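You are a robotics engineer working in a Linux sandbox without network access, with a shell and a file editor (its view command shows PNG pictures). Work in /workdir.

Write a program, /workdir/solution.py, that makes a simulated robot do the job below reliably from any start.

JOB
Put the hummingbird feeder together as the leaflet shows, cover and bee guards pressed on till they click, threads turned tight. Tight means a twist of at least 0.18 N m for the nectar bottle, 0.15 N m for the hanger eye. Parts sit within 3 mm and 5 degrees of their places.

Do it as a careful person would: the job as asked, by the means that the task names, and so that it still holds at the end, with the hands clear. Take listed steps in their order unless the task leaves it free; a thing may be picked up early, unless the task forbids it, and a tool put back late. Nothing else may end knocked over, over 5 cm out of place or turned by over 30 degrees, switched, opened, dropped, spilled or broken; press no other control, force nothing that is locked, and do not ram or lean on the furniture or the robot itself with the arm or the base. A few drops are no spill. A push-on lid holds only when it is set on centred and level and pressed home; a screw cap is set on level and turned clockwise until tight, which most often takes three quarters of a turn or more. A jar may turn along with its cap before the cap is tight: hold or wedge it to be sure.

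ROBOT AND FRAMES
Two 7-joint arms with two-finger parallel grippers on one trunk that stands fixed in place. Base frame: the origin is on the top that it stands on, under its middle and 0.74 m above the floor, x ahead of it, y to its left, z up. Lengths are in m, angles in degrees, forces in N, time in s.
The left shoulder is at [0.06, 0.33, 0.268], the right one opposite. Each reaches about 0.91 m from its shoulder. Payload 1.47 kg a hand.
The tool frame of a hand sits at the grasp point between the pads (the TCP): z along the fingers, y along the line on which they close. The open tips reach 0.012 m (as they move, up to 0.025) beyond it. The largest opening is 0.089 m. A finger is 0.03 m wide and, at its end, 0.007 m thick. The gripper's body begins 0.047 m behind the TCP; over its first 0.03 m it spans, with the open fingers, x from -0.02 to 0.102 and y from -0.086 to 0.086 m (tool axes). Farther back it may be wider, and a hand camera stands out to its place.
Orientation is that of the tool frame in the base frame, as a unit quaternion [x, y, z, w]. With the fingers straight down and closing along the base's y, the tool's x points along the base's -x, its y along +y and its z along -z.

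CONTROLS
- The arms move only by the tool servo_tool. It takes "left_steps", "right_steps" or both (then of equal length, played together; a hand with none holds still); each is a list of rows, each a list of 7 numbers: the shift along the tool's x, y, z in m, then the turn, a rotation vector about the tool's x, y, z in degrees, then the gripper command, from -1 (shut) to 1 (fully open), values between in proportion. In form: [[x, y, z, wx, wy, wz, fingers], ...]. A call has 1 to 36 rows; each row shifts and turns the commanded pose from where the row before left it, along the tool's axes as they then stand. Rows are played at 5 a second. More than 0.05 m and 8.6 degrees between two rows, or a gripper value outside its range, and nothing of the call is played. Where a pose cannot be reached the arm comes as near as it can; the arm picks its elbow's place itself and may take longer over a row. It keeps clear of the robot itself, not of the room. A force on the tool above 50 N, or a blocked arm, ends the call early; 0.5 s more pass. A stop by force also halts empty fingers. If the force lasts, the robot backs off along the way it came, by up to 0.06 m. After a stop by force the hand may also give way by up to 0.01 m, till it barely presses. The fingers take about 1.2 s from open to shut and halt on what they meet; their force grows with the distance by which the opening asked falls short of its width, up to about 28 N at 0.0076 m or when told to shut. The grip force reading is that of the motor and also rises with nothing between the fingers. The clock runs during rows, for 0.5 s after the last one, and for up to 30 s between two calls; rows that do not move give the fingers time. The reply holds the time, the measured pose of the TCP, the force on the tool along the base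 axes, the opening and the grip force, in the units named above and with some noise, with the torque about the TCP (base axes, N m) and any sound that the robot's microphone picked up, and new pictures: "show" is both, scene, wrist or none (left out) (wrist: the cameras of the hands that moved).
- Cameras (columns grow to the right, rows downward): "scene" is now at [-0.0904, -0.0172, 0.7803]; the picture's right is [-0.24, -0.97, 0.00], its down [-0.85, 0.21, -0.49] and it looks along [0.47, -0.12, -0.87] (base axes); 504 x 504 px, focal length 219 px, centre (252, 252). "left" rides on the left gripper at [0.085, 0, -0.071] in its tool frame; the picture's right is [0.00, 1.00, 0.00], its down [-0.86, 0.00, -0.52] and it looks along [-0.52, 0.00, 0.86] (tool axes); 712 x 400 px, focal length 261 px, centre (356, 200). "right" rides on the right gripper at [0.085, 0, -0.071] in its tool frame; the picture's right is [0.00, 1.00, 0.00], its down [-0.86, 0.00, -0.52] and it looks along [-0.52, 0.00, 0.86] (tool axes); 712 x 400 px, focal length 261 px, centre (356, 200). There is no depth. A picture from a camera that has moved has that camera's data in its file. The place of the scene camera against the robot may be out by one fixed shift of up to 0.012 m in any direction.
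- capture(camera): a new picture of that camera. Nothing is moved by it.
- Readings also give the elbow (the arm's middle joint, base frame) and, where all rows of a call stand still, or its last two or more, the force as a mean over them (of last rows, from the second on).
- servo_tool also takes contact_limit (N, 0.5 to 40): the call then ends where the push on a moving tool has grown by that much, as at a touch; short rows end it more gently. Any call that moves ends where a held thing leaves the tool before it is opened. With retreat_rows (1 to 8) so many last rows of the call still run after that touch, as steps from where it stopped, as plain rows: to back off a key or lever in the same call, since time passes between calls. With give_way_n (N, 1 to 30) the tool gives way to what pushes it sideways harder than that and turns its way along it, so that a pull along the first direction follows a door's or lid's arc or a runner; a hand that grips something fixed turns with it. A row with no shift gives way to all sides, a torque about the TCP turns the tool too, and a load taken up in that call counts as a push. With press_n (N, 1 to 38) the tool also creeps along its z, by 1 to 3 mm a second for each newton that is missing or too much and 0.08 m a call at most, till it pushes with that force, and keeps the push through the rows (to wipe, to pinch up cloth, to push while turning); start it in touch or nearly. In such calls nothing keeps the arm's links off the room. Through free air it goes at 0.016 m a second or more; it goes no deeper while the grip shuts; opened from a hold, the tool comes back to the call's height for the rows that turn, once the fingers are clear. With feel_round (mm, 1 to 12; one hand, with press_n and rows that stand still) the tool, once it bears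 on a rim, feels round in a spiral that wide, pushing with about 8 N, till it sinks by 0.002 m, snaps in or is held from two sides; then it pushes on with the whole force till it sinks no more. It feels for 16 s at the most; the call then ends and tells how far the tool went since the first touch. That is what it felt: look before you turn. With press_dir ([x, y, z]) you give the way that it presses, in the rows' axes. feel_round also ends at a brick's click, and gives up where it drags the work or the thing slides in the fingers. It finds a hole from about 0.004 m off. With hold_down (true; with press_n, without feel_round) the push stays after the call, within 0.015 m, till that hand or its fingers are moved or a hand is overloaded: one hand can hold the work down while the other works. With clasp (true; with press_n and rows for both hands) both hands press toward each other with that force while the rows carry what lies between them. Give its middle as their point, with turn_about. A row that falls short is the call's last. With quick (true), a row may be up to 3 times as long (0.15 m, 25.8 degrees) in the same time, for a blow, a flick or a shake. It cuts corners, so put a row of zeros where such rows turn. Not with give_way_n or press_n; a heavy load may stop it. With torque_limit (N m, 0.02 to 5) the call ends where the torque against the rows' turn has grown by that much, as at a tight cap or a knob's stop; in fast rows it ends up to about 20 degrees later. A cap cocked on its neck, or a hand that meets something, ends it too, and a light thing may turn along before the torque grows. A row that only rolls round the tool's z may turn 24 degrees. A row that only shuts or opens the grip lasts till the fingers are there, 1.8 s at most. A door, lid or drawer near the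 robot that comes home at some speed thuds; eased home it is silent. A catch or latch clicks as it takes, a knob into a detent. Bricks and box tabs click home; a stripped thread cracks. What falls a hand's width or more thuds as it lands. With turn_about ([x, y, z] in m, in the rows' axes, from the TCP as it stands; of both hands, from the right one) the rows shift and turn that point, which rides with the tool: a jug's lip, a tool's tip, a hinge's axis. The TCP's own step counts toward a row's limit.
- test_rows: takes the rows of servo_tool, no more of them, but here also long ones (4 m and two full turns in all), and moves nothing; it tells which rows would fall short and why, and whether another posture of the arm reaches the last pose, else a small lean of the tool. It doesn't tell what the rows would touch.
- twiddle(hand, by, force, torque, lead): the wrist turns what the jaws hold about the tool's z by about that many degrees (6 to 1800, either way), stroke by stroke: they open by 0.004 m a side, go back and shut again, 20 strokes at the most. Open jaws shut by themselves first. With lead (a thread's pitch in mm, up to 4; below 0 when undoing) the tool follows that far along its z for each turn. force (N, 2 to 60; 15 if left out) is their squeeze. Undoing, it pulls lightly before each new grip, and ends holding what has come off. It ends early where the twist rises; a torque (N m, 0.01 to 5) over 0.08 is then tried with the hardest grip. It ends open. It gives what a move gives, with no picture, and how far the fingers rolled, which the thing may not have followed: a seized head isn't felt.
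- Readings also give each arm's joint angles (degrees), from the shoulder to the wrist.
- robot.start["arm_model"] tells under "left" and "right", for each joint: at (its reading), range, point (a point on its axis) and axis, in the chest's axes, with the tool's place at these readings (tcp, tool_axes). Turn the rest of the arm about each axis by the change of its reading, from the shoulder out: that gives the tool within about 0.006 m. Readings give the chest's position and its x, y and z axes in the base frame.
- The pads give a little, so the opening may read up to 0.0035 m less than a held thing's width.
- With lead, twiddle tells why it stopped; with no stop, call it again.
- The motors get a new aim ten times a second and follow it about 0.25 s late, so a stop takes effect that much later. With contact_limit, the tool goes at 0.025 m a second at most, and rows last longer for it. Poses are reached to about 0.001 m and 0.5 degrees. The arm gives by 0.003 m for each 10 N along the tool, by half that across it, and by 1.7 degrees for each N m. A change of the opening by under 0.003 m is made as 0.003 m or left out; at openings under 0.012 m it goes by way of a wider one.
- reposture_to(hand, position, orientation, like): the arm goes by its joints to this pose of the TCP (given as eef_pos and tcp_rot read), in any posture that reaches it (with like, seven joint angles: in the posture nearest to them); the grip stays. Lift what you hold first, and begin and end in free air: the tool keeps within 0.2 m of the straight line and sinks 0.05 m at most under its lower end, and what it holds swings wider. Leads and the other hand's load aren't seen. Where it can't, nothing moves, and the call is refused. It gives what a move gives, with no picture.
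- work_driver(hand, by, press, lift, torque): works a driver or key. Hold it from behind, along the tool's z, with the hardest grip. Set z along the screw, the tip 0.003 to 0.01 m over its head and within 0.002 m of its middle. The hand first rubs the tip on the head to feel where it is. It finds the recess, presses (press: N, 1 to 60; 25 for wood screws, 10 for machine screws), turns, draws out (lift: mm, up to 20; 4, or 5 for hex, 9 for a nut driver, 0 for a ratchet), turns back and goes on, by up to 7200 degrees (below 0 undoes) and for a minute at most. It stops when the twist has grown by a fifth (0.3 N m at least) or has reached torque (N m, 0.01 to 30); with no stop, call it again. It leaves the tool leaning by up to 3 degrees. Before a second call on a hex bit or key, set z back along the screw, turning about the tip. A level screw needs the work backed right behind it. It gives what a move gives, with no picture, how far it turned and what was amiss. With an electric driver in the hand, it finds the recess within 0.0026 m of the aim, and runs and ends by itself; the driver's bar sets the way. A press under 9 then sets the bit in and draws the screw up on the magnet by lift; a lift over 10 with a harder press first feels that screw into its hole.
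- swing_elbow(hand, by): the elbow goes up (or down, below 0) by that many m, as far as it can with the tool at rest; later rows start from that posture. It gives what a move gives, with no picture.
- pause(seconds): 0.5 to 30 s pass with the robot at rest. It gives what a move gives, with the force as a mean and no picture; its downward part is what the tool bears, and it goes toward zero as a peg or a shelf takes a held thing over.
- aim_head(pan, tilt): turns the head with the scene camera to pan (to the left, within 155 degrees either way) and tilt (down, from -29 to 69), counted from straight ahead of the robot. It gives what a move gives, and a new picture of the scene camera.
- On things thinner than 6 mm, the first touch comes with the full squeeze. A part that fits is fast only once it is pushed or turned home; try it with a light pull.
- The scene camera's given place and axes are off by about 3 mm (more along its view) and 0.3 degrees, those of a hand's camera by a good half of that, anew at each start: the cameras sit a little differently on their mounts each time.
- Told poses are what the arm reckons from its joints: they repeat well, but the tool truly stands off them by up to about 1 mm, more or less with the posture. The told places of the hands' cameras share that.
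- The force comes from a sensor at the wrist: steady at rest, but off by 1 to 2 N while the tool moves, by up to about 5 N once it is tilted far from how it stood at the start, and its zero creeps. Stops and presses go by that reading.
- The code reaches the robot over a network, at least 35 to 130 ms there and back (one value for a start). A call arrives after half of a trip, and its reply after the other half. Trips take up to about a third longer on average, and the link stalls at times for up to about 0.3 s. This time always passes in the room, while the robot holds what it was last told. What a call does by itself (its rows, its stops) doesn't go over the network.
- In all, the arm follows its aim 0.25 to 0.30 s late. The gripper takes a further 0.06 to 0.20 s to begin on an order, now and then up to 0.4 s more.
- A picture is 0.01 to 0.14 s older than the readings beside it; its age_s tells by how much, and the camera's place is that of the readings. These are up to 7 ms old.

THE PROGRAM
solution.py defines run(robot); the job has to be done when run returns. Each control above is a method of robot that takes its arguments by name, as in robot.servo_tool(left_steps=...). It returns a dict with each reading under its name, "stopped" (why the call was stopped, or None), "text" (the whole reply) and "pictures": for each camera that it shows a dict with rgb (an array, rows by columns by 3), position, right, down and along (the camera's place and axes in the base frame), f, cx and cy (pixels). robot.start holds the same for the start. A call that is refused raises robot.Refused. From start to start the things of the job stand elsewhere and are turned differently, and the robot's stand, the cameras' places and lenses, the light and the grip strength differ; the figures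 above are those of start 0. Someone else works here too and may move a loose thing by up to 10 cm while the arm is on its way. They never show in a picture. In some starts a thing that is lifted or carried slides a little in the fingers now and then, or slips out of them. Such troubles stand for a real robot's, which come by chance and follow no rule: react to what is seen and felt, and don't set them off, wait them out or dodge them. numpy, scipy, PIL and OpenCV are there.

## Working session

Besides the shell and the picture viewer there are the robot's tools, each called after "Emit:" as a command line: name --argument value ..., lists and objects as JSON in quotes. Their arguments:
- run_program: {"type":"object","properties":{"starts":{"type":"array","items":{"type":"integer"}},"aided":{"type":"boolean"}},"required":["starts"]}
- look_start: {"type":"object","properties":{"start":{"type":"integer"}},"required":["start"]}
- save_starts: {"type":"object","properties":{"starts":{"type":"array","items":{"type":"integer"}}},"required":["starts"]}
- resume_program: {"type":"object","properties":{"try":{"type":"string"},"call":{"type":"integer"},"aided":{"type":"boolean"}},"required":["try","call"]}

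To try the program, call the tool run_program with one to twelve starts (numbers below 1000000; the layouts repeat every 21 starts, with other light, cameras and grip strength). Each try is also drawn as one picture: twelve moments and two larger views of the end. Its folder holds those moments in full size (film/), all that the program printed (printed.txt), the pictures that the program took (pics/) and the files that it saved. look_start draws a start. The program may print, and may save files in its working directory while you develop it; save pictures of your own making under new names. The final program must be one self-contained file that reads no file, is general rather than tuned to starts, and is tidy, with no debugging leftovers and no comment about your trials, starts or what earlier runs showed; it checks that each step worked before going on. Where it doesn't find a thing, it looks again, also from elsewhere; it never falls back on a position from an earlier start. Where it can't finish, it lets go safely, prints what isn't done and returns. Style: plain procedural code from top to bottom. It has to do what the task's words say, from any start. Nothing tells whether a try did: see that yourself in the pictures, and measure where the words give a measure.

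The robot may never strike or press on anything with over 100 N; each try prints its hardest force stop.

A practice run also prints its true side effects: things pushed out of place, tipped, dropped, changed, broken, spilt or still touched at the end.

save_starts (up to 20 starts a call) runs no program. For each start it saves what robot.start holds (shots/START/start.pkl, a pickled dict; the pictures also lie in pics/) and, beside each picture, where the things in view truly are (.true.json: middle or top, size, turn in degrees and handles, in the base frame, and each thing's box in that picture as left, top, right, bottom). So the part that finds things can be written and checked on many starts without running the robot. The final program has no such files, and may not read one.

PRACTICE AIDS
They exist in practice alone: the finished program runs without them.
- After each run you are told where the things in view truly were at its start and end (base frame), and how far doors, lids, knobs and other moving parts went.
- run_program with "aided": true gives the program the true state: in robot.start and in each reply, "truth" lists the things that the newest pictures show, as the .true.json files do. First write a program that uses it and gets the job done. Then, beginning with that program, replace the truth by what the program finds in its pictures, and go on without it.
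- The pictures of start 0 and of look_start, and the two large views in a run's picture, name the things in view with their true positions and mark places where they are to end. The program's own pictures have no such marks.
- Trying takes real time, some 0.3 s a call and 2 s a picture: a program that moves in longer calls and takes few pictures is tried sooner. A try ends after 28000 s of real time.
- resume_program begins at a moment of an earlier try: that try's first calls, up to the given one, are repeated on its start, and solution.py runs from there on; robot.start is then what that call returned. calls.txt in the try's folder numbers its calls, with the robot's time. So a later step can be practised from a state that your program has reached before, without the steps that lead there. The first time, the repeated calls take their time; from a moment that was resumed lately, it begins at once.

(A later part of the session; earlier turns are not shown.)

```bash
cd /workdir; cat src/45_measure* src/50_space* 
```

```text
# ---------------------------------------------------------------- measuring in close pictures

FINGER_EDGES = [((11, 45, 11.47), (-11, 45, 11.47), 12), ((-15.56, 45, 8), (-15.65, 45, -21), 14),
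                ((15.77, 47.5, 10.87), (15.77, 51, 10.87), 5), ((15.77, 51.59, -3), (15.77, 51.54, 9), 8)]
PORT_TOP = 33 * MM


def nudged(T, change, pivot=None):
    """A pose shifted and turned in its own axes, about its origin or about a point given in its frame."""
    R = Rotation.from_rotvec(change[3:6]).as_matrix()
    return T @ pose(change[:3] + (0 if pivot is None else pivot - R @ pivot), R)


def falling_edges(image, pixels, normals, reach):
    """For each pixel, where the image falls most steeply along its normal, and by how much it falls there."""
    along = np.arange(-reach - 1.5, reach + 1.6, 0.25)
    spots = pixels[:, None] + along[:, None] * normals[:, None]
    sideways = (normals[:, ::-1] * [1, -1])[:, None]
    profile = sum(sample(image, spots + k * sideways) for k in (-0.8, 0, 0.8)) / 3
    slope = -ndimage.gaussian_filter1d(profile, 2.5, axis=1, order=1, mode='nearest')
    row, at = np.arange(len(pixels)), slope[:, 6:-6].argmax(axis=1) + 6
    before, peak, after = slope[row, at - 1], slope[row, at], slope[row, at + 1]
    offset = along[at] + np.clip(0.125 * (before - after) / np.minimum(before - 2 * peak + after, -1e-9), -0.25, 0.25)
    fall = (profile[row, at - 6] - profile[row, at + 6]) * (peak >= np.maximum(before, after))
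    return pixels + offset[:, None] * normals, fall


def calibrate(hand, view):
    """Finds how the hand's camera sits on its mount from the edges of the wide open fingers."""
    points, tangents = [], []
    for side in (1, -1):
        for a, b, n in FINGER_EDGES:
            a, b = (np.array([a, b]) * [1, side, 1] * MM)[::side]
            points.append(np.linspace(a, b, n))
            tangents.append(np.tile(b - a, (n, 1)))
    points, tangents = np.vstack(points), np.vstack(tangents)

    def pixels(x, where=points):
        return project(SimpleNamespace(pose=nudged(CAMERA_MOUNT, x), f=view.f, centre=view.centre), where)

    x, spread = np.zeros(7), np.array([0.0017] * 3 + [0.002] * 3 + [0.3])
    for reach in (10, 5, 3):
        run = pixels(x, points + 0.01 * tangents) - pixels(x)
        normals = run[:, ::-1] * [1, -1] / np.linalg.norm(run, axis=1)[:, None]
        found, fall = falling_edges(view.rgb.mean(axis=2), pixels(x), normals, reach)
        clear = fall > 0.1
        fit = least_squares(lambda y: np.r_[(((found - pixels(y)) * normals).sum(axis=1) + y[6]) * clear,
                                            0.15 * y / spread],
                            x, loss='cauchy', f_scale=0.3 if reach < 6 else 1.5, x_scale=spread)
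        x = fit.x
    S.mountings[hand].append(np.r_[(clear & (np.abs(fit.fun[:-7]) < 0.4)).mean(), x])
    best = np.array(sorted(S.mountings[hand], key=lambda found: -found[0])[:7])
    S.mount[hand] = nudged(CAMERA_MOUNT, np.median(best[best[:, 0] > best[0, 0] - 0.1, 1:], axis=0))


def outline_points(view, solids, T):
    """Points on the outline of some solids, in their frame, and the outward normals in the picture."""
    points, normals = [], []
    for k, corners in enumerate(solids):
        pixels = project(view, carried(T, corners))
        hull = cv2.convexHull(pixels.astype(np.float32), returnPoints=False)[:, 0]
        a, b = hull, np.roll(hull, -1)
        run = pixels[b] - pixels[a]
        length = np.linalg.norm(run, axis=1)
        total = np.r_[0, np.cumsum(length)]
        marks = np.arange(0, total[-1], max(1.5, total[-1] / 160))
        side = np.searchsorted(total, marks, 'right') - 1
        share = ((marks - total[side]) / length[side])[:, None]
        here = corners[a[side]] * (1 - share) + corners[b[side]] * share
        covered = grown(silhouette(view, solids[:k] + solids[k + 1:], T), 1)
        free = sample(covered, project(view, carried(T, here))[None], 1)[0] == 0
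        points.append(here[free])
        normals.append(((run / length[:, None])[side, ::-1] * [1, -1])[free])
    return np.vstack(points), np.vstack(normals)


def fit_outline(view, solids, image, T, spread, pivot=None):
    """Fits a pose to the edges of a part's colour; gives it with the share of the outline that was found.

    The spread tells how far the pose may be out along and about each of its own axes."""
    spread, change, share = np.maximum(spread, 1e-7), np.zeros(6), 0
    pixel = np.linalg.norm(carried(T, solids[0].mean(axis=0)) - view.pose[:3, 3]) / view.f
    first = np.clip(max(spread[:3].max(), 0.04 * spread[3:].max()) / pixel, 3, 14)
    for reach in (first, max(first / 2, 3), 2.5, 1.75):
        points, normals = outline_points(view, solids, nudged(T, change, pivot))
        if len(points) < 12:
            return T, 0
        found, fall = falling_edges(image if reach < 3 else np.minimum(image, 0.3),
                                    project(view, carried(nudged(T, change, pivot), points)), normals, reach)
        beyond = sample(image, (found + 2.5 * normals)[None])[0]
        clear = (fall > 0.05) & (beyond < 0.04 + 0.6 * fall)

        def misfit(x):
            gaps = ((found - project(view, carried(nudged(T, x, pivot), points))) * normals).sum(axis=1)
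            return np.r_[(gaps - x[6]) * clear, 0.5 * x[:6] / spread, 3 * x[6]]

        fit = least_squares(misfit, np.r_[change, 0], loss='cauchy', f_scale=reach / 4, x_scale=np.r_[spread, 1])
        change, share = fit.x[:6], (clear & (np.abs(fit.fun[:-7]) < 1)).mean()
    return nudged(T, change, pivot), share


def find_dot(view, image, T, radius, reach):
    """The dark dot on a bright ground nearest the origin of T in its xy plane: its offset there, and its contrast."""
    step = radius / 8
    grid = level_grid(np.zeros(3), reach + 2.2 * radius, step)
    patch = sample(image, project(view, carried(T, grid)))
    smooth = cv2.GaussianBlur(patch, (0, 0), 2.5)
    ground = np.min([np.roll(smooth, shift, (0, 1)) for shift in np.round(circle(13.5, 0, 12)[:, :2]).astype(int)], 0)
    depth = np.where(flat_distance(grid, 0) <= reach, ground - smooth, -9)
    at = np.unravel_index(depth.argmax(), depth.shape)
    if depth[at] <= 0:
        return np.zeros(3), 0
    offset, dark = grid[at], np.clip((ground[at] - patch) / depth[at] - 0.25, 0, 0.4)
    for _ in range(3):
        weights = dark * (flat_distance(grid, offset) < 1.5 * radius) + 1e-9
        offset = (grid * weights[..., None]).sum(axis=(0, 1)) / weights.sum()
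    return offset, depth[at] / max(ground[at], 0.1)


def round_profile(view, image, T, radii, z):
    """An image along circles about a part's axis, by degrees, with the five fifths of the turn laid on each other."""
    pixels = project(view, carried(T, np.array([circle(radius, z, 360) for radius in radii])))
    values = sample(image, pixels).mean(axis=0)
    values -= ndimage.median_filter(values, 73, mode='wrap')
    return np.sort(values.reshape(5, 72), axis=0)[1:4].mean(axis=0)


def turned_to_peak(T, profile, width):
    peak = ndimage.gaussian_filter1d(profile, width, mode='wrap').argmax()
    return T @ upright([0, 0, 0], wrapped(peak * DEG, FIFTH))


def redness(view):
    return 1 - view.rgb[..., 1] / np.maximum(view.rgb[..., 0], 0.05)


def shows(view, kind, T):
    """The share of a part's outline, at this pose, that the picture fills with the part's colour."""
    area = silhouette(view, SOLIDS[kind], T)
    if kind == 'ring':
        area &= ~silhouette(view, RING_HOLE, T)
    least = {'red': 0.1, 'green': 0.04, 'yellow': 0.12, 'white': 0.6}[COLOUR[kind]]
    return (strength(view, COLOUR[kind])[area] > least).sum() / max(area.sum(), 1)


def measure(view, kind, T, reach):
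    """The exact pose of a part that is within reach of the pose T in a close picture, and how well it fits.

    The x axis of a ring runs along a spoke, of a cover through a port, of a flower along a petal, and of an
    eye across its loop."""
    image = strength(view, COLOUR[kind])
    if kind == 'flower':
        offset, contrast = find_dot(view, image, T @ pose(8 * MM * UP), 5.1 * MM, reach)
        T = T @ pose(offset)
        return turned_to_peak(T, round_profile(view, image, T, (0.013, 0.014), 8 * MM), 7), contrast
    spread = [reach, reach, 0, 0, 0, 0] if stands(T) else [reach, 0, reach, 0, 0.2, 0]
    solids = SOLIDS[kind][:1] if kind == 'eye' and stands(T) else SOLIDS[kind]
    T, share = fit_outline(view, solids, image, T, spread, HEIGHT[kind] / 2 * UP)
    if kind == 'guard':
        offset, contrast = find_dot(view, image, T @ pose(14 * MM * UP), 1.3 * MM, 2.5 * MM)
        return T @ pose(offset), share * (contrast > 0.15)
    if kind == 'ring':
        T = turned_to_peak(T, round_profile(view, image, T, (0.072, 0.075, 0.078), 5 * MM), 1.5)
    if kind == 'cover':
        T = turned_to_peak(T, -round_profile(view, redness(view), T, (0.045, 0.046, 0.047), PORT_TOP), 1)
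    if kind == 'eye' and stands(T):
        loop = np.array([[np.cos(a), 0, np.sin(a)] for a in np.linspace(0, np.pi, 19)]) * 0.0123 + 0.0395 * UP
        turns = [T @ upright([0, 0, 0], turn * DEG) for turn in range(-90, 90, 5)]
        brass = np.minimum(image, 0.3)
        T = max(turns, key=lambda P: sample(brass, project(view, carried(P, loop[None]))).sum())
    return T, share


def measure_load(view, load):
    """Where a held part really is in the tool's frame, and how well that fits the picture."""
    image, T = strength(view, COLOUR[load.kind]), view.tool @ load.pose
    if load.kind in ('flower', 'guard'):
        radius = 5.1 * MM if load.kind == 'flower' else 1.3 * MM
        offset, contrast = find_dot(view, image, T @ pose(HEIGHT[load.kind] * UP), radius, 4 * MM)
        return load.pose @ pose(offset), contrast
    solids, pads = [carried(load.pose, s) for s in SOLIDS[load.kind]], (tip_reach(load.width) - 0.005) * UP
    hangs = load.kind in ('ring', 'basin')
    fits = [fit_outline(view, solids, image, nudged(view.tool, np.r_[0, 0, 0, sag * DEG, 0, 0], pads),
                        [0.002, 0.001, 0.002, 0.1 * hangs, 0.08, 0.02 * hangs], pads)
            for sag in ((0, -6, 6, -12, 12, -18, 18) if hangs else (0,))]
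    T, share = max(fits, key=lambda fit: fit[1])
    return np.linalg.inv(view.tool) @ T @ load.pose, share


def port_pose(feeder, port, z):
    return feeder @ upright(PORT_CIRCLE * heading(port * FIFTH) + z * UP, port * FIFTH)


def port_dots(view, T):
    """Where the picture shows the dark dots on the ports or on their guards, by port, if the feeder is about at T."""
    dots = {}
    for port in range(5):
        round_it = project(view, carried(port_pose(T, port, 0.0575), circle(0.004)[None]))
        guarded = np.median(sample(strength(view, 'yellow'), round_it)) > 0.2
        top = port_pose(T, port, 0.0598 if guarded else 0.0555)
        offset, contrast = find_dot(view, view.rgb[..., 0], top, (1.3 if guarded else 1.8) * MM, 3.5 * MM)
        if contrast > 0.15 and sample(view.clear, round_it, 0).mean() > 0.7:
            dots[port] = carried(top, offset)
    return dots


def read_ports(view, T, focus):
    """The feeder's pose from the dots on its ports and guards, or None if they are unclear."""
    flowers = sum(kind == 'flower' for kind, _ in S.mounted)
    profile = -round_profile(view, redness(view), T, (0.045, 0.046, 0.047), 0.0555 if flowers < 2 else 0.05)
    turns = [T @ upright([0, 0, 0], turn * DEG) for turn in range(-36, 36, 6)]
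    for start in [T, turned_to_peak(T, profile, 1 if flowers < 2 else 5)] + turns:
        dots = port_dots(view, start)
        weights = np.array([[2 if port == focus else 1] for port in dots])

        def moved(x):
            return start @ upright([x[0], x[1], 0], x[2])

        def misfit(x):
            gaps = [(port_pose(moved(x), port, 0)[:2, 3] - dot[:2]) / MM for port, dot in dots.items()]
            return np.r_[(np.array(gaps) * weights).ravel(), x[:2] / MM / 8]

        if len(dots) > 1:
            fit = least_squares(misfit, np.zeros(3), loss='soft_l1', f_scale=0.5, x_scale=[MM, MM, DEG])
            gaps = np.linalg.norm(fit.fun[:-2].reshape(-1, 2) / weights, axis=1)
            S.log('dots fit', fit.x / [MM, MM, DEG], gaps)  # dev
            if (gaps < 0.8).sum() >= min(3, len(dots)) and np.linalg.norm(fit.x[:2]) < 2.5 * MM:
                return moved(fit.x)
    return None


def measure_feeder(view, T, kind, port):
    """The feeder's exact pose, taken from the features that matter for mounting this kind of part, or None."""
    mounted = [name for name, _ in S.mounted]
    if 'bottle' in mounted:
        stud = solid((4, 177 if 'moat' in mounted else 173), (4, 188.5), (3.5, 189))
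        image = view.rgb @ np.float32([1, 0, -1] if 'moat' in mounted else [0, 1, -1])
        T, share = fit_outline(view, [stud], image, T, [0.006, 0.006, 0, 0, 0, 0])
        S.log('stud share', share)  # dev
        return T if share > 0.4 else None
    solids = ([solid((65, 22.5), (65, 35.5), (63, 37.5))] if 'cover' in mounted else
              [solid((60.5, 20), (60, 32.5), (58.5, 34))] if 'ring' in mounted else SOLIDS['basin'])
    T, share = fit_outline(view, solids, strength(view, 'red'), T, [0.006, 0.006, 0, 0, 0, 0])
    S.log('feeder outline', T[:2, 3] / MM, share)  # dev
    if share < 0.25:
        return None
    if kind == 'cover' and 'cover' not in mounted:
        return turned_to_peak(T, round_profile(view, strength(view, 'green'), T, (0.072, 0.075, 0.078), 0.013), 1.5)
    return read_ports(view, T, port) if 'cover' in mounted and kind != 'bottle' else T


# ---------------------------------------------------------------- free space and paths

WALL_GAP = 0.06
TRAVEL_FLOOR = 0.06


def hand_shape(width, load=None):
    """The spheres that ride on a tool: gripper, fingers at an opening, and a part that is held."""
    spheres = [HAND_SPHERES, finger_spheres(width)]
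    if load is not None:
        points = carried(load.pose, np.vstack(SOLIDS[load.kind])[::4])
        spheres.append(np.column_stack([points, np.full(len(points), 1e-4)]))
    return np.vstack(spheres)


def load_of(hand):
    return S.held if S.held is not None and S.held.hand == hand else None


def shape_now(hand):
    return hand_shape(opening(hand), load_of(hand))


def posts(skip=()):
    """The things on the table as upright cylinders (x, y, radius, top)."""
    found = [np.array([9., 9, 0, 0])]
    for thing in S.things:
        kind, T = thing.kind, thing.pose
        if any(thing is other for other in skip):
            continue
        if not stands(T):
            found += [np.r_[carried(T, z * UP)[:2], RADIUS[kind], 2 * LYING_HEIGHT[kind]]
                      for z in np.linspace(0.1, 0.9, 5) * HEIGHT[kind]]
            continue
        for piece, place in [(kind, np.eye(4))] + (S.mounted if kind == 'basin' else []):
            x, y, z = (T @ place)[:3, 3]
            found.append(np.array([x, y, RADIUS[piece], z + HEIGHT[piece]]))
    return np.array(found)


def sphere_gaps(centres, radii, spheres):
    """The least gap between each set of spheres (n, m) and some other spheres."""
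    a, b = centres.astype(np.float32), spheres[:, :3].astype(np.float32)
    squared = (a ** 2).sum(axis=-1)[..., None] - 2 * a @ b.T + (b ** 2).sum(axis=-1)
    return ((np.sqrt(np.maximum(squared, 0)) - spheres[:, 3].astype(np.float32)).min(axis=-1) - radii).min(axis=-1)


def clearance(hand, q, shape, skip=(), travelling=False, others=None):
    """How much room each posture leaves beyond the safety margins; below zero it must not be taken."""
    centres, radii, link = arm_spheres(hand, q, shape)
    moving, outer, on_tool = link > 0, link > 3, link == 7
    walls = (S.walls - centres[:, moving, :2] @ S.table[:, :2].T).min(axis=-1) - radii[moving]
    faces = leaflet_faces(S.leaflet)
    leaflet = (centres[:, moving] @ faces[:, :3].T + faces[:, 3]).max(axis=-1) - radii[moving] - 0.015
    above = centres[..., 2] - radii
    floor = above - TRAVEL_FLOOR if travelling else np.where(radii > 0.01, above - 0.004, 20 * (above + 0.0015))
    x, y, radius, top = posts(skip).T
    beside = np.hypot(centres[:, outer, :1] - x, centres[:, outer, 1:2] - y) - radius
    things = np.hypot(np.maximum(beside, 0), np.maximum(centres[:, outer, 2:] - top, 0)).min(axis=-1) - radii[outer]
    own_base = flat_distance(FIXED_SPHERES[:, :2], SHOULDER[hand][:2]) < 0.1
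    upper_arm = np.linalg.norm(centres[:, on_tool, None] - centres[:, None, link < 3], axis=-1) - radii[link < 3]
    gaps = [walls.min(axis=1), leaflet.min(axis=1), floor.min(axis=1),
            things.min(axis=1) - (0.015 if travelling else 0),
            (upper_arm.min(axis=-1) - radii[on_tool]).min(axis=1) - 0.01,
            sphere_gaps(centres[:, moving], radii[moving], FIXED_SPHERES[~own_base]) - (0.015 if travelling else 0.005),
            sphere_gaps(centres[:, outer], radii[outer], FIXED_SPHERES[own_base]) - (0.015 if travelling else 0.005)]
    if others is not None:
        gaps.append(sphere_gaps(centres, radii, others) - 0.03)
    S.gaps = np.array(gaps)  # dev
    return np.min(gaps, axis=0)


def strain(q):
    """How awkward postures are: near a joint's stop, stretched out, or twisted out of the upright plane."""
    room = np.minimum(q - JOINT_MIN, JOINT_MAX - q).min(axis=-1)
    return (np.where((room < 6 * DEG) | (q[..., 3] < 34 * DEG), np.inf, 0) + 3 * np.maximum(0.35 - room, 0)
            + 2 * np.maximum(1.0 - q[..., 3], 0) + 3 * np.maximum(0.35 - np.abs(q[..., 5]), 0)
            + (0.3 * np.sin(q[..., [2, 4]]) ** 2 + 0.2 * np.abs(q[..., [2, 4]])).sum(axis=-1))


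def poses_between(A, B, step, turn):
    """Evenly spaced poses after A up to B."""
    rotation = Rotation.from_matrix(A[:3, :3].T @ B[:3, :3]).as_rotvec()
    n = int(max(np.linalg.norm(B[:3, 3] - A[:3, 3]) / step, np.linalg.norm(rotation) / turn) - 1e-6) + 1
    return [pose(A[:3, 3] + (B[:3, 3] - A[:3, 3]) * k / n, A[:3, :3] @ Rotation.from_rotvec(rotation * k / n).as_matrix())
            for k in range(1, n + 1)]


def track(hand, q, stops):
    """The postures (n, steps, 7) that postures q at the first stop pass through as the tool visits the others."""
    passed = [q]
    for A, B in zip(stops, stops[1:]):
        for T in poses_between(A, B, 0.06, 31 * DEG):
            family = np.vstack([postures_for(hand, T), np.full(7, 99.)])
            apart = np.linalg.norm(passed[-1][:, None] - family, axis=-1)
            passed.append(np.where(apart.min(axis=1)[:, None] < 1, family[apart.argmin(axis=1)], 99))
    return np.stack(passed, axis=1)


def plan_visit(hand, stops, shape, skip=(), start=None):
    """The best way through a list of tool poses: its cost and its postures, or None."""
    if np.linalg.norm(np.array(stops)[:, :3, 3] - SHOULDER[hand], axis=1).max() > 0.93:
        return None
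    if start is None:
        family = postures_for(hand, stops[0])
        family = family[np.argsort(strain(family))][:(strain(family) < 4).sum()]
        elbows = np.round(link_frames(hand, family)[0][:, 3] / 0.06) if len(family) else np.zeros((0, 3))
        arrivals = family[np.sort(np.unique(elbows, axis=0, return_index=True)[1])[:6]]
    else:
        arrivals = start[None]
    if not len(arrivals):
        return None
    ways = track(hand, arrivals, stops)
    costs = strain(ways[:, start is not None:]).max(axis=1)
    for k in np.argsort(costs)[:np.isfinite(costs).sum()]:
        room = clearance(hand, ways[k], shape, skip)
        if start is not None:
            room = room[1:] - min(room[0], 0)
        if room.min() >= 0:
            tightness = np.interp(room.min(), [0, 0.008, 0.027], [1.6, 0.6, 0])
            return SimpleNamespace(hand=hand, stops=stops, postures=ways[k], cost=costs[k] + tightness)
    return None


def upright_postures(hand):
    """Postures all round the shoulder with the arm in an upright plane and the fingers down."""
    found = []
    for reach in (0.2, 0.28, 0.37, 0.48, 0.6):
        for z in (0.12, 0.18, 0.26, 0.36, 0.47):
            family = postures_for(hand, pose(SHOULDER[hand] * [1, 1, 0] + [reach, 0, z], tool_axes(0)))
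            family = family[(np.abs(family[:, [0, 2, 4, 6]]).max(axis=1) < 0.02) & np.isfinite(strain(family))]
            found += [q + np.eye(7)[0] * swing * DEG for q in family[:1] for swing in range(-168, 169, 14)]
    return np.array(found)


def with_rolls(postures, rolls):
    return np.vstack([np.column_stack([postures[:, :6], np.full(len(postures), roll)]) for roll in rolls])


def joint_line(a, b, step=0.04):
    return np.linspace(a, b, 2 + int(np.abs((b - a) * [1.3, 1.3, 1, 1, 0.5, 0.5, 0.4]).max() / step))


def find_path(hand, start, goal, shape, others=None, step_limit=900):
    """Postures from start to goal between which the joints may move evenly, or None.

    With a part in the hand the path keeps low and over the table."""
    laden = load_of(hand) is not None

    def room(q):
        gaps = clearance(hand, q, shape, travelling=True, others=others)
        return np.minimum(gaps, inside_table(link_frames(hand, q)[0][:, 7]) - 0.02) if laden else gaps

    ends = np.array([start, goal])
    allowance = np.minimum(room(ends), 0) - 0.003
    if room(joint_line(start, goal)).min() >= allowance.max():
        return [start, goal]
    lifts = [track(hand, q[None], [tool_at(hand, q), shifted(tool_at(hand, q), 0.24 * UP)])[0, 1:] for q in ends]
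    rolls = np.unique(np.round([start[6], goal[6], (start[6] + goal[6]) / 2], 1).tolist() + [0])
    nodes = np.vstack(lifts + [with_rolls(S.upright[hand], rolls)])
    nodes = nodes[np.isfinite(strain(nodes))]
    nodes = np.vstack([ends, nodes[np.concatenate([room(part) for part in np.array_split(nodes, 16)]) >= 0]])
    allowance = np.r_[allowance, np.zeros(len(nodes) - 2)]
    heights = link_frames(hand, nodes)[0][:, 7, 2]

    def cost_from(k):
        apart = np.abs(nodes - nodes[k])
        return 0.5 + apart.max(axis=1) + 0.2 * apart.sum(axis=1) + (6 if laden else 1) * heights

    ahead, spent, parent, offers = cost_from(1), {0: 0}, {}, {0: cost_from(0)}
    ahead[1] = 0
    best = offers[0].copy()
    best[0] = np.inf
    for _ in range(step_limit):
        k = int((best + 1.3 * ahead).argmin())
        if not np.isfinite(best[k]):
            return None
        source = min(offers, key=lambda j: offers[j][k])
        if room(joint_line(nodes[source], nodes[k])).min() < min(allowance[source], allowance[k]):
            offers[source][k] = np.inf
            best[k] = min(offer[k] for offer in offers.values())
            continue
        spent[k], parent[k] = best[k], source
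        if k == 1:
            path = [1]
            while path[-1]:
                path.append(parent[path[-1]])
            return list(nodes[path[::-1]])
        offers[k] = spent[k] + cost_from(k)
        best = np.minimum(best, offers[k])
        best[list(spent)] = np.inf
    return None


def hops(hand, a, b):
    """An even joint motion cut into pieces along which the tool neither sags nor swings wide."""
    line = link_frames(hand, np.linspace(a, b, 13))[0][:, 7]
    run = line[-1] - line[0]
    along = np.clip((line - line[0]) @ run / (run @ run + 1e-9), 0, 1)
    swing = np.linalg.norm(line - line[0] - along[:, None] * run, axis=1).max()
    if swing < 0.12 and line[:, 2].min() > min(line[0, 2], line[-1, 2]) - 0.02 and np.abs(b - a).max() < 170 * DEG:
        return [b]
    return hops(hand, a, (a + b) / 2) + hops(hand, (a + b) / 2, b)
```

```bash
cd /workdir; cat src/55_grips* src/60_move* 
```

```text
# ---------------------------------------------------------------- how each part is gripped and where it goes

# Opening to approach with, width when held, height of the fingertips and of the middle of the grip, all in mm.
GRIPS = {'basin': (18, 3.5, 12, 24), 'ring': (16, 7.3, 2.5, 5), 'cover': (58, 48.7, 19, 28), 'flower': (39, 28.8, 1.6, 5),
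         'guard': (27, 16, 3.5, 7), 'bottle': (74, 51.2, 102, 113), 'moat': (68, 53.5, 4, 9), 'eye': (40, 4.8, 32, 42)}
LYING_GRIPS = {'bottle': (86, 52, 12, 26), 'eye': (44, 22, 4, 11), 'guard': (34, 16, 2.5, 8)}
ALONG_LYING = {'bottle': (0.085, 0.11, 0.06), 'eye': (0.0225, 0.025), 'guard': (0.008,)}
ERECTING_LEANS = {'bottle': (45, 30, 57, -33, 15), 'eye': (57, 66, -33), 'guard': (57, -33)}
PAD_HALF = 15.5 * MM

# Height above the table of a part's underside where it first meets the feeder, and where it ends.
ENTRY = {'ring': 0.034, 'cover': 0.034, 'flower': 0.0555, 'guard': 0.0555, 'bottle': 0.0585, 'moat': 0.189, 'eye': 0.189}
SEAT = {'ring': 0.008, 'cover': 0.0225, 'flower': 0.038, 'guard': 0.046, 'bottle': 0.038, 'moat': 0.173, 'eye': 0.177}


def grip_numbers(kind, T):
    return np.array((GRIPS if stands(T) else LYING_GRIPS)[kind]) * MM


def grip_pose(kind, T, point, yaw, lean):
    """The tool pose at which the pads close on a part at a point of the table, with their lowest corner off it."""
    _, width, tips, middle = grip_numbers(kind, T)
    R = tool_axes(yaw, lean)
    if lean == 0:
        return pose(np.r_[point[:2], tips + tip_reach(width)], R)
    side = np.sign(lean)
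    ahead = min((middle - tips) / np.tan(2 * abs(lean)), PAD_HALF * np.cos(lean))
    corner = np.r_[point[:2], tips] - side * ahead * heading(yaw)
    return pose(corner - R @ [-side * PAD_HALF, 0, tip_reach(width)], R)


def grip_options(kind, T, leans):
    """Tool poses at which a part can be gripped, each with a cost."""
    options, best = [], 0 if stands(T) else 45
    if stands(T):
        own = yaw_of(T[:3, 0])
        if kind in ('ring', 'basin'):
            for k, off, flip in np.ndindex(5, 3, 2):
                angle = own + FIFTH * (k + 0.5) + (off - 1) * 14 * DEG
                point = T[:3, 3] + (0.089 if kind == 'ring' else 0.0583) * heading(angle)
                options.append((point, angle + np.pi * (flip - 0.5), 0.2 * abs(off - 1)))
        else:
            count = {'flower': 10, 'eye': 2}.get(kind, 20)
            options = [(T[:3, 3], own + (kind == 'flower') * np.pi / 2 + k * 2 * np.pi / count, 0) for k in range(count)]
    else:
        for (rank, along), flip, skew in product(enumerate(ALONG_LYING[kind]), (0, np.pi), (0, -15, 15, -28, 28)):
            options.append((carried(T, along * UP), yaw_of(T[:3, 2]) + flip + skew * DEG, 0.3 * rank + abs(skew) / 12))
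    return [SimpleNamespace(tool=grip_pose(kind, T, point, yaw, lean * DEG), lean=lean, cost=cost + abs(lean - best) / 50)
            for point, yaw, cost in options for lean in leans]


def look_pose(axes, target, distance, floor=0.09, slant=0.38):
    """The tool pose that shows a target well above the fingers in the hand's picture."""
    T = pose(target - axes @ (CAMERA_MOUNT[:3, 3] + distance * np.array([-np.sin(slant), 0, np.cos(slant)])), axes)
    return shifted(T, max(floor - T[2, 3], 0) * UP)


def raised(T, height):
    return shifted(T, max(height - T[2, 3], 0) * UP)


def pick_stops(kind, T, grip):
    """Where the tool looks at a part, where it stands over it, and where it grips it."""
    size = RADIUS[kind] if stands(T) else HEIGHT[kind] / 2
    top = carried(T, HEIGHT[kind] * UP) if stands(T) else middle_of(kind, T)
    over = shifted(grip, max(top[2] + 0.055 - grip[2, 3], 0.04) * UP)
    return [look_pose(grip[:3, :3], top, 0.15 + size, over[2, 3] + 0.025), over, grip]


def lift_pose(kind, T, grip):
    return shifted(grip, (0.11 if kind in ('ring', 'basin') else 0.075) * UP)


def plan_pick(hand, thing, grip, start=None):
    stops = pick_stops(thing.kind, thing.pose, grip)
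    shape = hand_shape(grip_numbers(thing.kind, thing.pose)[0])
    if start is not None:
        stops = [tool(hand)] + stops
    return plan_visit(hand, stops + [lift_pose(thing.kind, thing.pose, grip)], shape, [thing], start)


def load_for(hand, thing, grip):
    """A part as it will sit in the hand: the closing fingers bring it to their middle and square to their pads."""
    T = np.linalg.inv(grip) @ thing.pose
    if not stands(thing.pose):
        level = grip[:3, 1] * [1, 1, 0]
        direction = np.cross(level, UP) * np.sign(np.cross(level, UP) @ thing.pose[:3, 2])
        point = carried(thing.pose, UP * np.clip((grip[:3, 3] - thing.pose[:3, 3]) @ level / (
            thing.pose[:3, 2] @ level + 1e-9), 0, HEIGHT[thing.kind]))
        turn = upright(point, wrapped(yaw_of(direction) - yaw_of(thing.pose[:3, 2]))) @ pose(-point)
        T = np.linalg.inv(grip) @ turn @ thing.pose
    if thing.kind == 'flower':
        T[1, 3] = -1.1 * MM * np.sign(np.cos(5 * np.arctan2(T[1, 1], T[1, 0])))
    else:
        T[1, 3] = np.sign(T[1, 3]) * {'ring': 0.087, 'basin': 0.0575}.get(thing.kind, 0)
    return SimpleNamespace(hand=hand, kind=thing.kind, pose=T, width=grip_numbers(thing.kind, thing.pose)[1])


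def seat_options(kind, feeder, port):
    """Poses in which a part may end on the feeder, each with a cost."""
    if kind in ('flower', 'guard'):
        place = feeder @ upright(PORT_CIRCLE * heading(port * FIFTH) + SEAT[kind] * UP, port * FIFTH)
        turns = np.arange(0, 360, 72 if kind == 'flower' else 12)
    else:
        place = feeder @ pose(SEAT[kind] * UP)
        turns = np.arange(0, 360, 72 if kind == 'cover' else 24)
    return [place @ upright([0, 0, 0], turn * DEG) for turn in turns]


def feeder_look(load, feeder, seat):
    """The tool pose that shows the place of a held part without the part hiding it."""
    axes = (seat @ np.linalg.inv(load.pose))[:3, :3]
    target = np.r_[feeder.pose[:2, 3], ENTRY[load.kind]]
    aside = {'ring': (0.04, -0.08 * np.sign(load.pose[1, 3]), 0.13), 'cover': (0.035, 0.14, 0.13),
             'bottle': (0.035, 0.09, 0.16)}.get(load.kind)
    if aside is None:
        return [look_pose(axes, target, 0.165 if load.kind == 'eye' else 0.155, slant=0.38 if target[2] > 0.1 else 0.26)]
    return [pose(target - axes @ (np.array(aside) * [1, side, 1]), axes) for side in (1, -1)[:1 + (load.kind != 'ring')]]


def plan_mounting(load, feeder, port, start=None):
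    """The cheapest visit to the feeder that puts a held part in its place, or None."""
    plans = []
    for seat in seat_options(load.kind, feeder.pose, port):
        end = seat @ np.linalg.inv(load.pose)
        if load.kind in ('flower', 'guard') and abs(end[:3, 1] @ (seat - feeder.pose)[:3, 3]) > 0.37 * PORT_CIRCLE:
            continue
        for look in feeder_look(load, feeder, seat):
            stops = [look, shifted(end, (ENTRY[load.kind] - SEAT[load.kind] + 0.03) * UP), end]
            if load.kind in ('bottle', 'eye'):
                stops += [end @ upright([0, 0, 0], turn * DEG) for turn in (110, 215)]
            plan = plan_visit(load.hand, stops, hand_shape(load.width + 0.02, load), [feeder])
            if plan:
                plan.seat, plan.cost = seat, plan.cost + (0 if start is None else effort(start, plan))
                plans.append(plan)
    return min(plans, key=lambda plan: plan.cost, default=None)


def effort(start, plan):
    return 0.1 * np.abs(plan.postures[0] - start).max()


def serving_costs(kind, feeder, ports):
    """For each hand that can put this kind of part on the feeder, what that costs."""
    sample_part = SimpleNamespace(kind=kind, pose=np.eye(4))
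    grip = grip_options(kind, sample_part.pose, [0])[2 * (kind == 'ring')].tool
    costs = {}
    for hand, port in product(HANDS, ports):
        plan = None if hand in costs else plan_mounting(load_for(hand, sample_part, grip), feeder, port)
        if plan:
            costs[hand] = plan.cost
    return costs


def pick_plans(thing, hands, leans):
    """The ways to pick a thing up, cheapest first; hands gives each hand's extra cost."""
    plans = []
    for hand, option in product(hands, grip_options(thing.kind, thing.pose, leans)):
        plan = plan_pick(hand, thing, option.tool)
        if plan:
            plan.cost += option.cost + hands[hand] + effort(joints(hand), plan) + 0.4 * (hand != S.last_hand)
            plan.load, plan.lean = load_for(hand, thing, option.tool), option.lean
            plans.append(plan)
    return sorted(plans, key=lambda plan: plan.cost)


def free_spots(size, near, hands, skip):
    """Clear places on the table, well within reach of one of the hands and not far from a point, best first."""
    grid = S.cells
    x, y, radius, _ = np.vstack([posts(skip), np.pad(grid[~S.seen], ((0, 0), (0, 1)))]).T
    faces = leaflet_faces(S.leaflet)
    room = np.min([(np.hypot(grid[:, :1] - x, grid[:, 1:2] - y) - radius).min(axis=1),
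                   (grid @ faces[:, :3].T + faces[:, 3]).max(axis=1) - 0.04, inside_table(grid) - 0.02,
                   flat_distance(grid[:, None], FIXED_SPHERES[FIXED_SPHERES[:, 2] < 0.3, :3]).min(axis=1) - 0.1], 0)
    reach = np.min([np.abs(flat_distance(grid, SHOULDER[hand]) - 0.47) for hand in hands], axis=0)
    cost = (10 * np.maximum(reach - 0.1, 0) + 15 * np.maximum(size + 0.07 - room, 0) + flat_distance(grid, near)
            + 5 * np.maximum(0.2 - inside_table(grid), 0))
    spots = []
    for k in np.argsort(cost):
        if room[k] > size + 0.015 and len(spots) < 14 and all(flat_distance(grid[k], p) > 0.06 for p in spots):
            spots.append(grid[k])
    return spots


def plan_setting_down(load, near, takers, skip=(), erect=True):
    """A visit that sets a held part on a free place: upright, where one of the takers can grip it from above."""
    kind = load.kind
    size = 0.085 if kind == 'basin' else max(RADIUS[kind], 0.03) if erect else HEIGHT[kind] / 2
    for spot in free_spots(size, near, takers, skip):
        plans = []
        for yaw in np.arange(0, 360, 24) * DEG:
            place = upright(spot, yaw) if erect else lying(kind, spot, yaw)
            end = place @ np.linalg.inv(load.pose)
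            stops = [shifted(end, 0.085 * UP), end, shifted(end, 0.12 * UP)]
            plan = plan_visit(load.hand, stops, hand_shape(load.width + 0.02, load), skip)
            if plan:
                plan.place, plan.cost = place, plan.cost + effort(joints(load.hand), plan)
                plans.append(plan)
        for plan in sorted(plans, key=lambda plan: plan.cost)[:3]:
            if suits(SimpleNamespace(kind=kind, pose=plan.place), takers, skip):
                return plan
    return None


def suits(thing, takers, skip):
    """Whether work could go on with a thing if it stood there, in place of those to skip."""
    things = S.things
    S.things = [other for other in things if not any(other is old for old in skip)] + [thing]
    if thing.kind == 'basin':
        good = workable(thing)
    else:
        plans = pick_plans(thing, dict.fromkeys(takers, 0), [0] if stands(thing.pose) else ERECTING_LEANS[thing.kind])
        good = any(plan.cost < 1.6 and plan.load.pose[2, 2] < -0.2 for plan in plans)
    S.things = things
    return good


def workable(feeder):
    """Whether every step can be done with ease on a basin at this place."""
    return all(min(serving_costs(kind, feeder, [port]).values(), default=9) < 1.5
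               for kind in SEAT for port in range(5 if kind == 'flower' else 1))


def plan_moving(thing, takers):
    """A way to pick up a thing that has to be stood up or brought nearer before it can be mounted, or None."""
    leans = (0, 15, 30, 45, 58, 70, -18, -33) if stands(thing.pose) else (45, 57, 66, 30, 15, 0, -33)
    plans = pick_plans(thing, {hand: 0.2 * (hand not in takers) for hand in HANDS}, leans)
    ways = [(plan.cost + 3 * max(plan.load.pose[2, 2] + 0.7, 0), plan, True) for plan in plans
            if plan.load.pose[2, 2] < -0.2]
    ways += [(plan.cost + 2 + S.shifts, plan, False) for plan in plans if not stands(thing.pose)]
    tried = set()
    for _, plan, erect in sorted(ways, key=lambda way: way[0]):
        manner = plan.hand, erect, round(plan.load.pose[2, 2], 1), round(plan.load.pose[0, 2], 1)
        if manner not in tried:
            tried.add(manner)
            if plan_setting_down(plan.load, thing.pose[:3, 3], takers, [thing], erect):
                plan.erect = erect
                return plan
    return None


# ---------------------------------------------------------------- moving and looking

def command(name, **arguments):
    S.reading = getattr(S.robot, name)(**arguments)
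    S.clicks += 'snap' in S.reading['text'] or 'click' in S.reading['text']
    return S.reading['stopped']


def check_hold(hand):
    load = load_of(hand)
    if load is not None and opening(hand) < max(load.width - 0.005, 0.4 * load.width):
        S.held = None
        raise Setback(f'the {load.kind} slipped out of the fingers')


def move(hand, goal=None, width=None, step=0.04, turn=8 * DEG, rest=0, **options):
    """Takes the tool straight to a pose and rests for some rows; gives the reason if it was stopped."""
    if width is not None:
        S.fingers[hand] = float(np.clip(2 * width / WIDE_OPEN - 1, -1, 1))
    way = [S.aim[hand]] + ([] if goal is None else poses_between(S.aim[hand], goal, step, turn))
    steps = [np.linalg.inv(A) @ B for A, B in zip(way, way[1:])] + [np.eye(4)] * rest
    rows = [np.r_[D[:3, 3], Rotation.from_matrix(D[:3, :3]).as_rotvec() / DEG, S.fingers[hand]].round(7).tolist()
            for D in steps]
    stopped = None
    while rows and not stopped:
        stopped, rows = command('servo_tool', **{hand + '_steps': rows[:36]}, **options), rows[36:]
    astray = stopped or 'press_n' in options or np.linalg.norm((tool(hand) - way[-1])[:3, 3]) > 0.004
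    S.aim[hand] = tool(hand) if astray else way[-1]
    check_hold(hand)
    return stopped


def go(hand, goal, **options):
    """A move through free air."""
    stopped = move(hand, goal, **options)
    if stopped or np.linalg.norm((tool(hand) - goal)[:3, 3]) > 0.004:
        raise Setback(f'the {hand} arm did not get through: {stopped}')


def set_fingers(hand, width):
    move(hand, width=width, rest=1)


def press(hand, force, rows):
    return move(hand, rest=rows, press_n=force)


def is_at(hand, T, distance, angle):
    D = np.linalg.inv(tool(hand)) @ T
    return np.linalg.norm(D[:3, 3]) < distance and Rotation.from_matrix(D[:3, :3]).magnitude() < angle


def follow(hand, path):
    for a, b in zip(path, path[1:]):
        for q in hops(hand, a, b) if np.abs(b - a).max() > 0.5 * DEG else []:
            T = tool_at(hand, q)
            try:
                stopped = command('reposture_to', hand=hand, position=T[:3, 3].tolist(), like=(q / DEG).tolist(),
                                  orientation=Rotation.from_matrix(T[:3, :3]).as_quat().tolist())
                S.aim[hand] = tool(hand) if stopped else T
                check_hold(hand)
            except S.robot.Refused as refusal:
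                S.log('REFUSED', refusal, joints(hand) / DEG, q / DEG)  # dev
                stopped = None
                for between in joint_line(joints(hand), q, 0.35)[1:]:
                    go(hand, tool_at(hand, between))
            if stopped or np.abs(elbow_of(hand, joints(hand)) - elbow_of(hand, q)).max() > 0.04:
                raise Setback(f'the {hand} arm did not reach its posture: {stopped}')


def elbow_of(hand, q):
    return link_frames(hand, q)[0][0, 3]


def make_room(hand, postures):
    """Takes the other arm out of the way of these postures."""
    other = OTHER[hand]
    centres, radii, _ = arm_spheres(hand, postures, hand_shape(WIDE_OPEN, load_of(hand)))
    swept = np.column_stack([centres.reshape(-1, 3), np.tile(radii, len(centres))])
    swept = swept[np.unique(np.round(swept / 0.03), axis=0, return_index=True)[1]]

    def gap(q):
        centres, radii, link = arm_spheres(other, q, shape_now(other))
        return sphere_gaps(centres[:, link > 0], radii[link > 0], swept)[0]

    now = joints(other)
    if gap(now) > 0.035:
        return
    parks = with_rolls(S.upright[other], [np.clip(now[6], -2.4, 2.4), 0])
    reach = link_frames(other, parks)[0][:, 7] - SHOULDER[other] * [1, 1, 0]
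    parks = parks[(reach[:, 2] > 0.25) & (flat_distance(reach, 0) < 0.4)]
    parks = parks[clearance(other, parks, shape_now(other), travelling=True) > 0.005]
    parks = parks[np.argsort(np.abs(parks - now).sum(axis=1))]
    gaps = np.array([gap(q) for q in parks])
    for q in [*parks[gaps > 0.12][:3], *parks[gaps > 0.04][:5]]:
        path = find_path(other, now, q, shape_now(other), standing_spheres(hand, joints(hand)))
        if path:
            follow(other, path)
            return
    raise Setback(f'the {other} arm cannot make room')


def travel(hand, postures):
    """Brings an arm to the first of some postures, with the other arm clear of them all."""
    path = find_path(hand, joints(hand), postures[0], shape_now(hand))
    if path is None:
        raise Setback(f'no free way for the {hand} arm')
    make_room(hand, np.vstack([joint_line(a, b, 0.1) for a, b in zip(path, path[1:])] + [postures]))
    follow(hand, path)
    S.last_hand = hand


def rise_clear(hand):
    """Lifts a hand straight up until it may travel."""
    for _ in range(5):
        if clearance(hand, joints(hand), shape_now(hand), travelling=True)[0] > -0.005 or tool(hand)[2, 3] > 0.33:
            return
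        move(hand, shifted(S.aim[hand], 0.04 * UP), step=0.02)


def hand_view(hand):
    move(hand, rest=1)
    picture = S.robot.capture(camera=hand)['pictures'][hand]
    if opening(hand) > WIDE_OPEN - 0.4 * MM and len(S.mountings[hand]) < 12:
        calibrate(hand, read_view(hand, picture))
    return read_view(hand, picture)


def scene_view(pan):
    command('aim_head', pan=float(pan), tilt=60)
    return read_view('scene', S.reading['pictures']['scene'])


def look(hand):
    view = hand_view(hand)
    notice(view)
    return view


def survey():
    """Finds the table, the leaflet and the parts in sight, from the head and from both hands held high."""
    taken = [(camera, S.reading, picture) for camera, picture in S.reading['pictures'].items()]

    def take(camera, pan=0):
        if camera == 'scene':
            command('aim_head', pan=pan, tilt=60)
            taken.append((camera, S.reading, S.reading['pictures'][camera]))
        else:
            taken.append((camera, S.reading, S.robot.capture(camera=camera)['pictures'][camera]))

    def views():
        latest, S.leaflet = S.reading, S.leaflet
        found = []
        for camera, S.reading, picture in taken:
            found.append(read_view(camera, picture))
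        S.reading = latest
        return found

    extent = [standing_spheres(hand, joints(hand)) for hand in HANDS]
    for pan in (110, -110, 0):
        take('scene', pan)
    S.table = find_table([view for view in views() if view.camera == 'scene'])
    for hand in HANDS:
        move(hand, raised(S.aim[hand], min(0.41, S.aim[hand][2, 3] + 0.17)), WIDE_OPEN, rest=1)
        take(hand)
    take('scene')
    extent = np.vstack(extent + [standing_spheres(hand, joints(hand)) for hand in HANDS])
    S.walls = np.maximum(S.table[:, 2] + WALL_GAP, (extent[:, :2] @ S.table[:, :2].T + extent[:, 3:]).max(axis=0) + 0.005)
    S.cells = level_grid(np.zeros(3), 1.2, 0.025).reshape(-1, 3)
    S.cells = S.cells[inside_table(S.cells) > 0.01]
    S.seen = np.zeros(len(S.cells), bool)
    S.leaflet = find_leaflet(views())
    for hand in HANDS:
        places = link_frames(hand, S.upright[hand])[0][:, 7]
        high = S.upright[hand][(places[:, 2] > 0.4) & (flat_distance(places, SHOULDER[hand]) < 0.4)]
        nearest = high[np.linalg.norm(link_frames(hand, high)[0][:, 7] - tool(hand)[:3, 3], axis=1).argmin()]
        for q in with_rolls(nearest[None], np.sign(joints(hand)[6]) * np.array([130, 20, -90]) * DEG):
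            way = joint_line(joints(hand), q)
            others = standing_spheres(OTHER[hand], joints(OTHER[hand]))
            room = clearance(hand, way, shape_now(hand), travelling=True, others=others)
            if room.min() > min(room[0], 0) - 0.003:
                follow(hand, [way[0], q])
                move(hand, rest=1)
                take(hand)
    take('scene')
    S.leaflet = None
    S.leaflet = find_leaflet(views())
    for view in views():
        if view.camera in HANDS:
            calibrate(view.camera, view)
    for view in views():
        notice(view)


def known(kind):
    return [thing for thing in S.things if thing.kind == kind]


def search(kind):
    """Looks over the table from more and more places until a part of this kind turns up."""
    wanted = np.where(S.seen, 1., 4.)
    for pan in (0, 110, -110):
        view = scene_view(pan)
        notice(view)
        wanted[view.cells] *= 0.3
        if known(kind):
            return
    posts_of_view = []
    for hand in HANDS:
        postures = with_rolls(S.upright[hand], np.array([-140, -50, 50, 140]) * DEG)
        postures = postures[link_frames(hand, postures)[0][:, 7, 2] > 0.25]
        for q in postures[clearance(hand, postures, hand_shape(WIDE_OPEN), travelling=True) > 0.01]:
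            camera = SimpleNamespace(pose=tool_at(hand, q) @ CAMERA_MOUNT, f=261, centre=np.array([356, 200]))
            posts_of_view.append((hand, q, in_plain_sight(camera, S.cells)))
    for _ in range(14):
        hand, q, cells = max(posts_of_view, key=lambda post: (post[2] @ wanted) / (
            3 + np.abs(post[1] - joints(post[0])).max() + 99 * (load_of(post[0]) is not None)))
        wanted[cells] *= 0.4
        try:
            set_fingers(hand, WIDE_OPEN)
            travel(hand, q[None])
        except Setback:
            continue
        for view in (look(hand), scene_view(0)):
            notice(view)
            wanted[view.cells] *= 0.3
        if known(kind):
            return
    raise Setback(f'the {kind} is nowhere to be seen')


def find(kind):
    """The likeliest thing of a kind on the table."""
    if not known(kind):
        search(kind)
    return max(known(kind), key=lambda thing: thing.trust / (1 + 9 * thing.misses))
```

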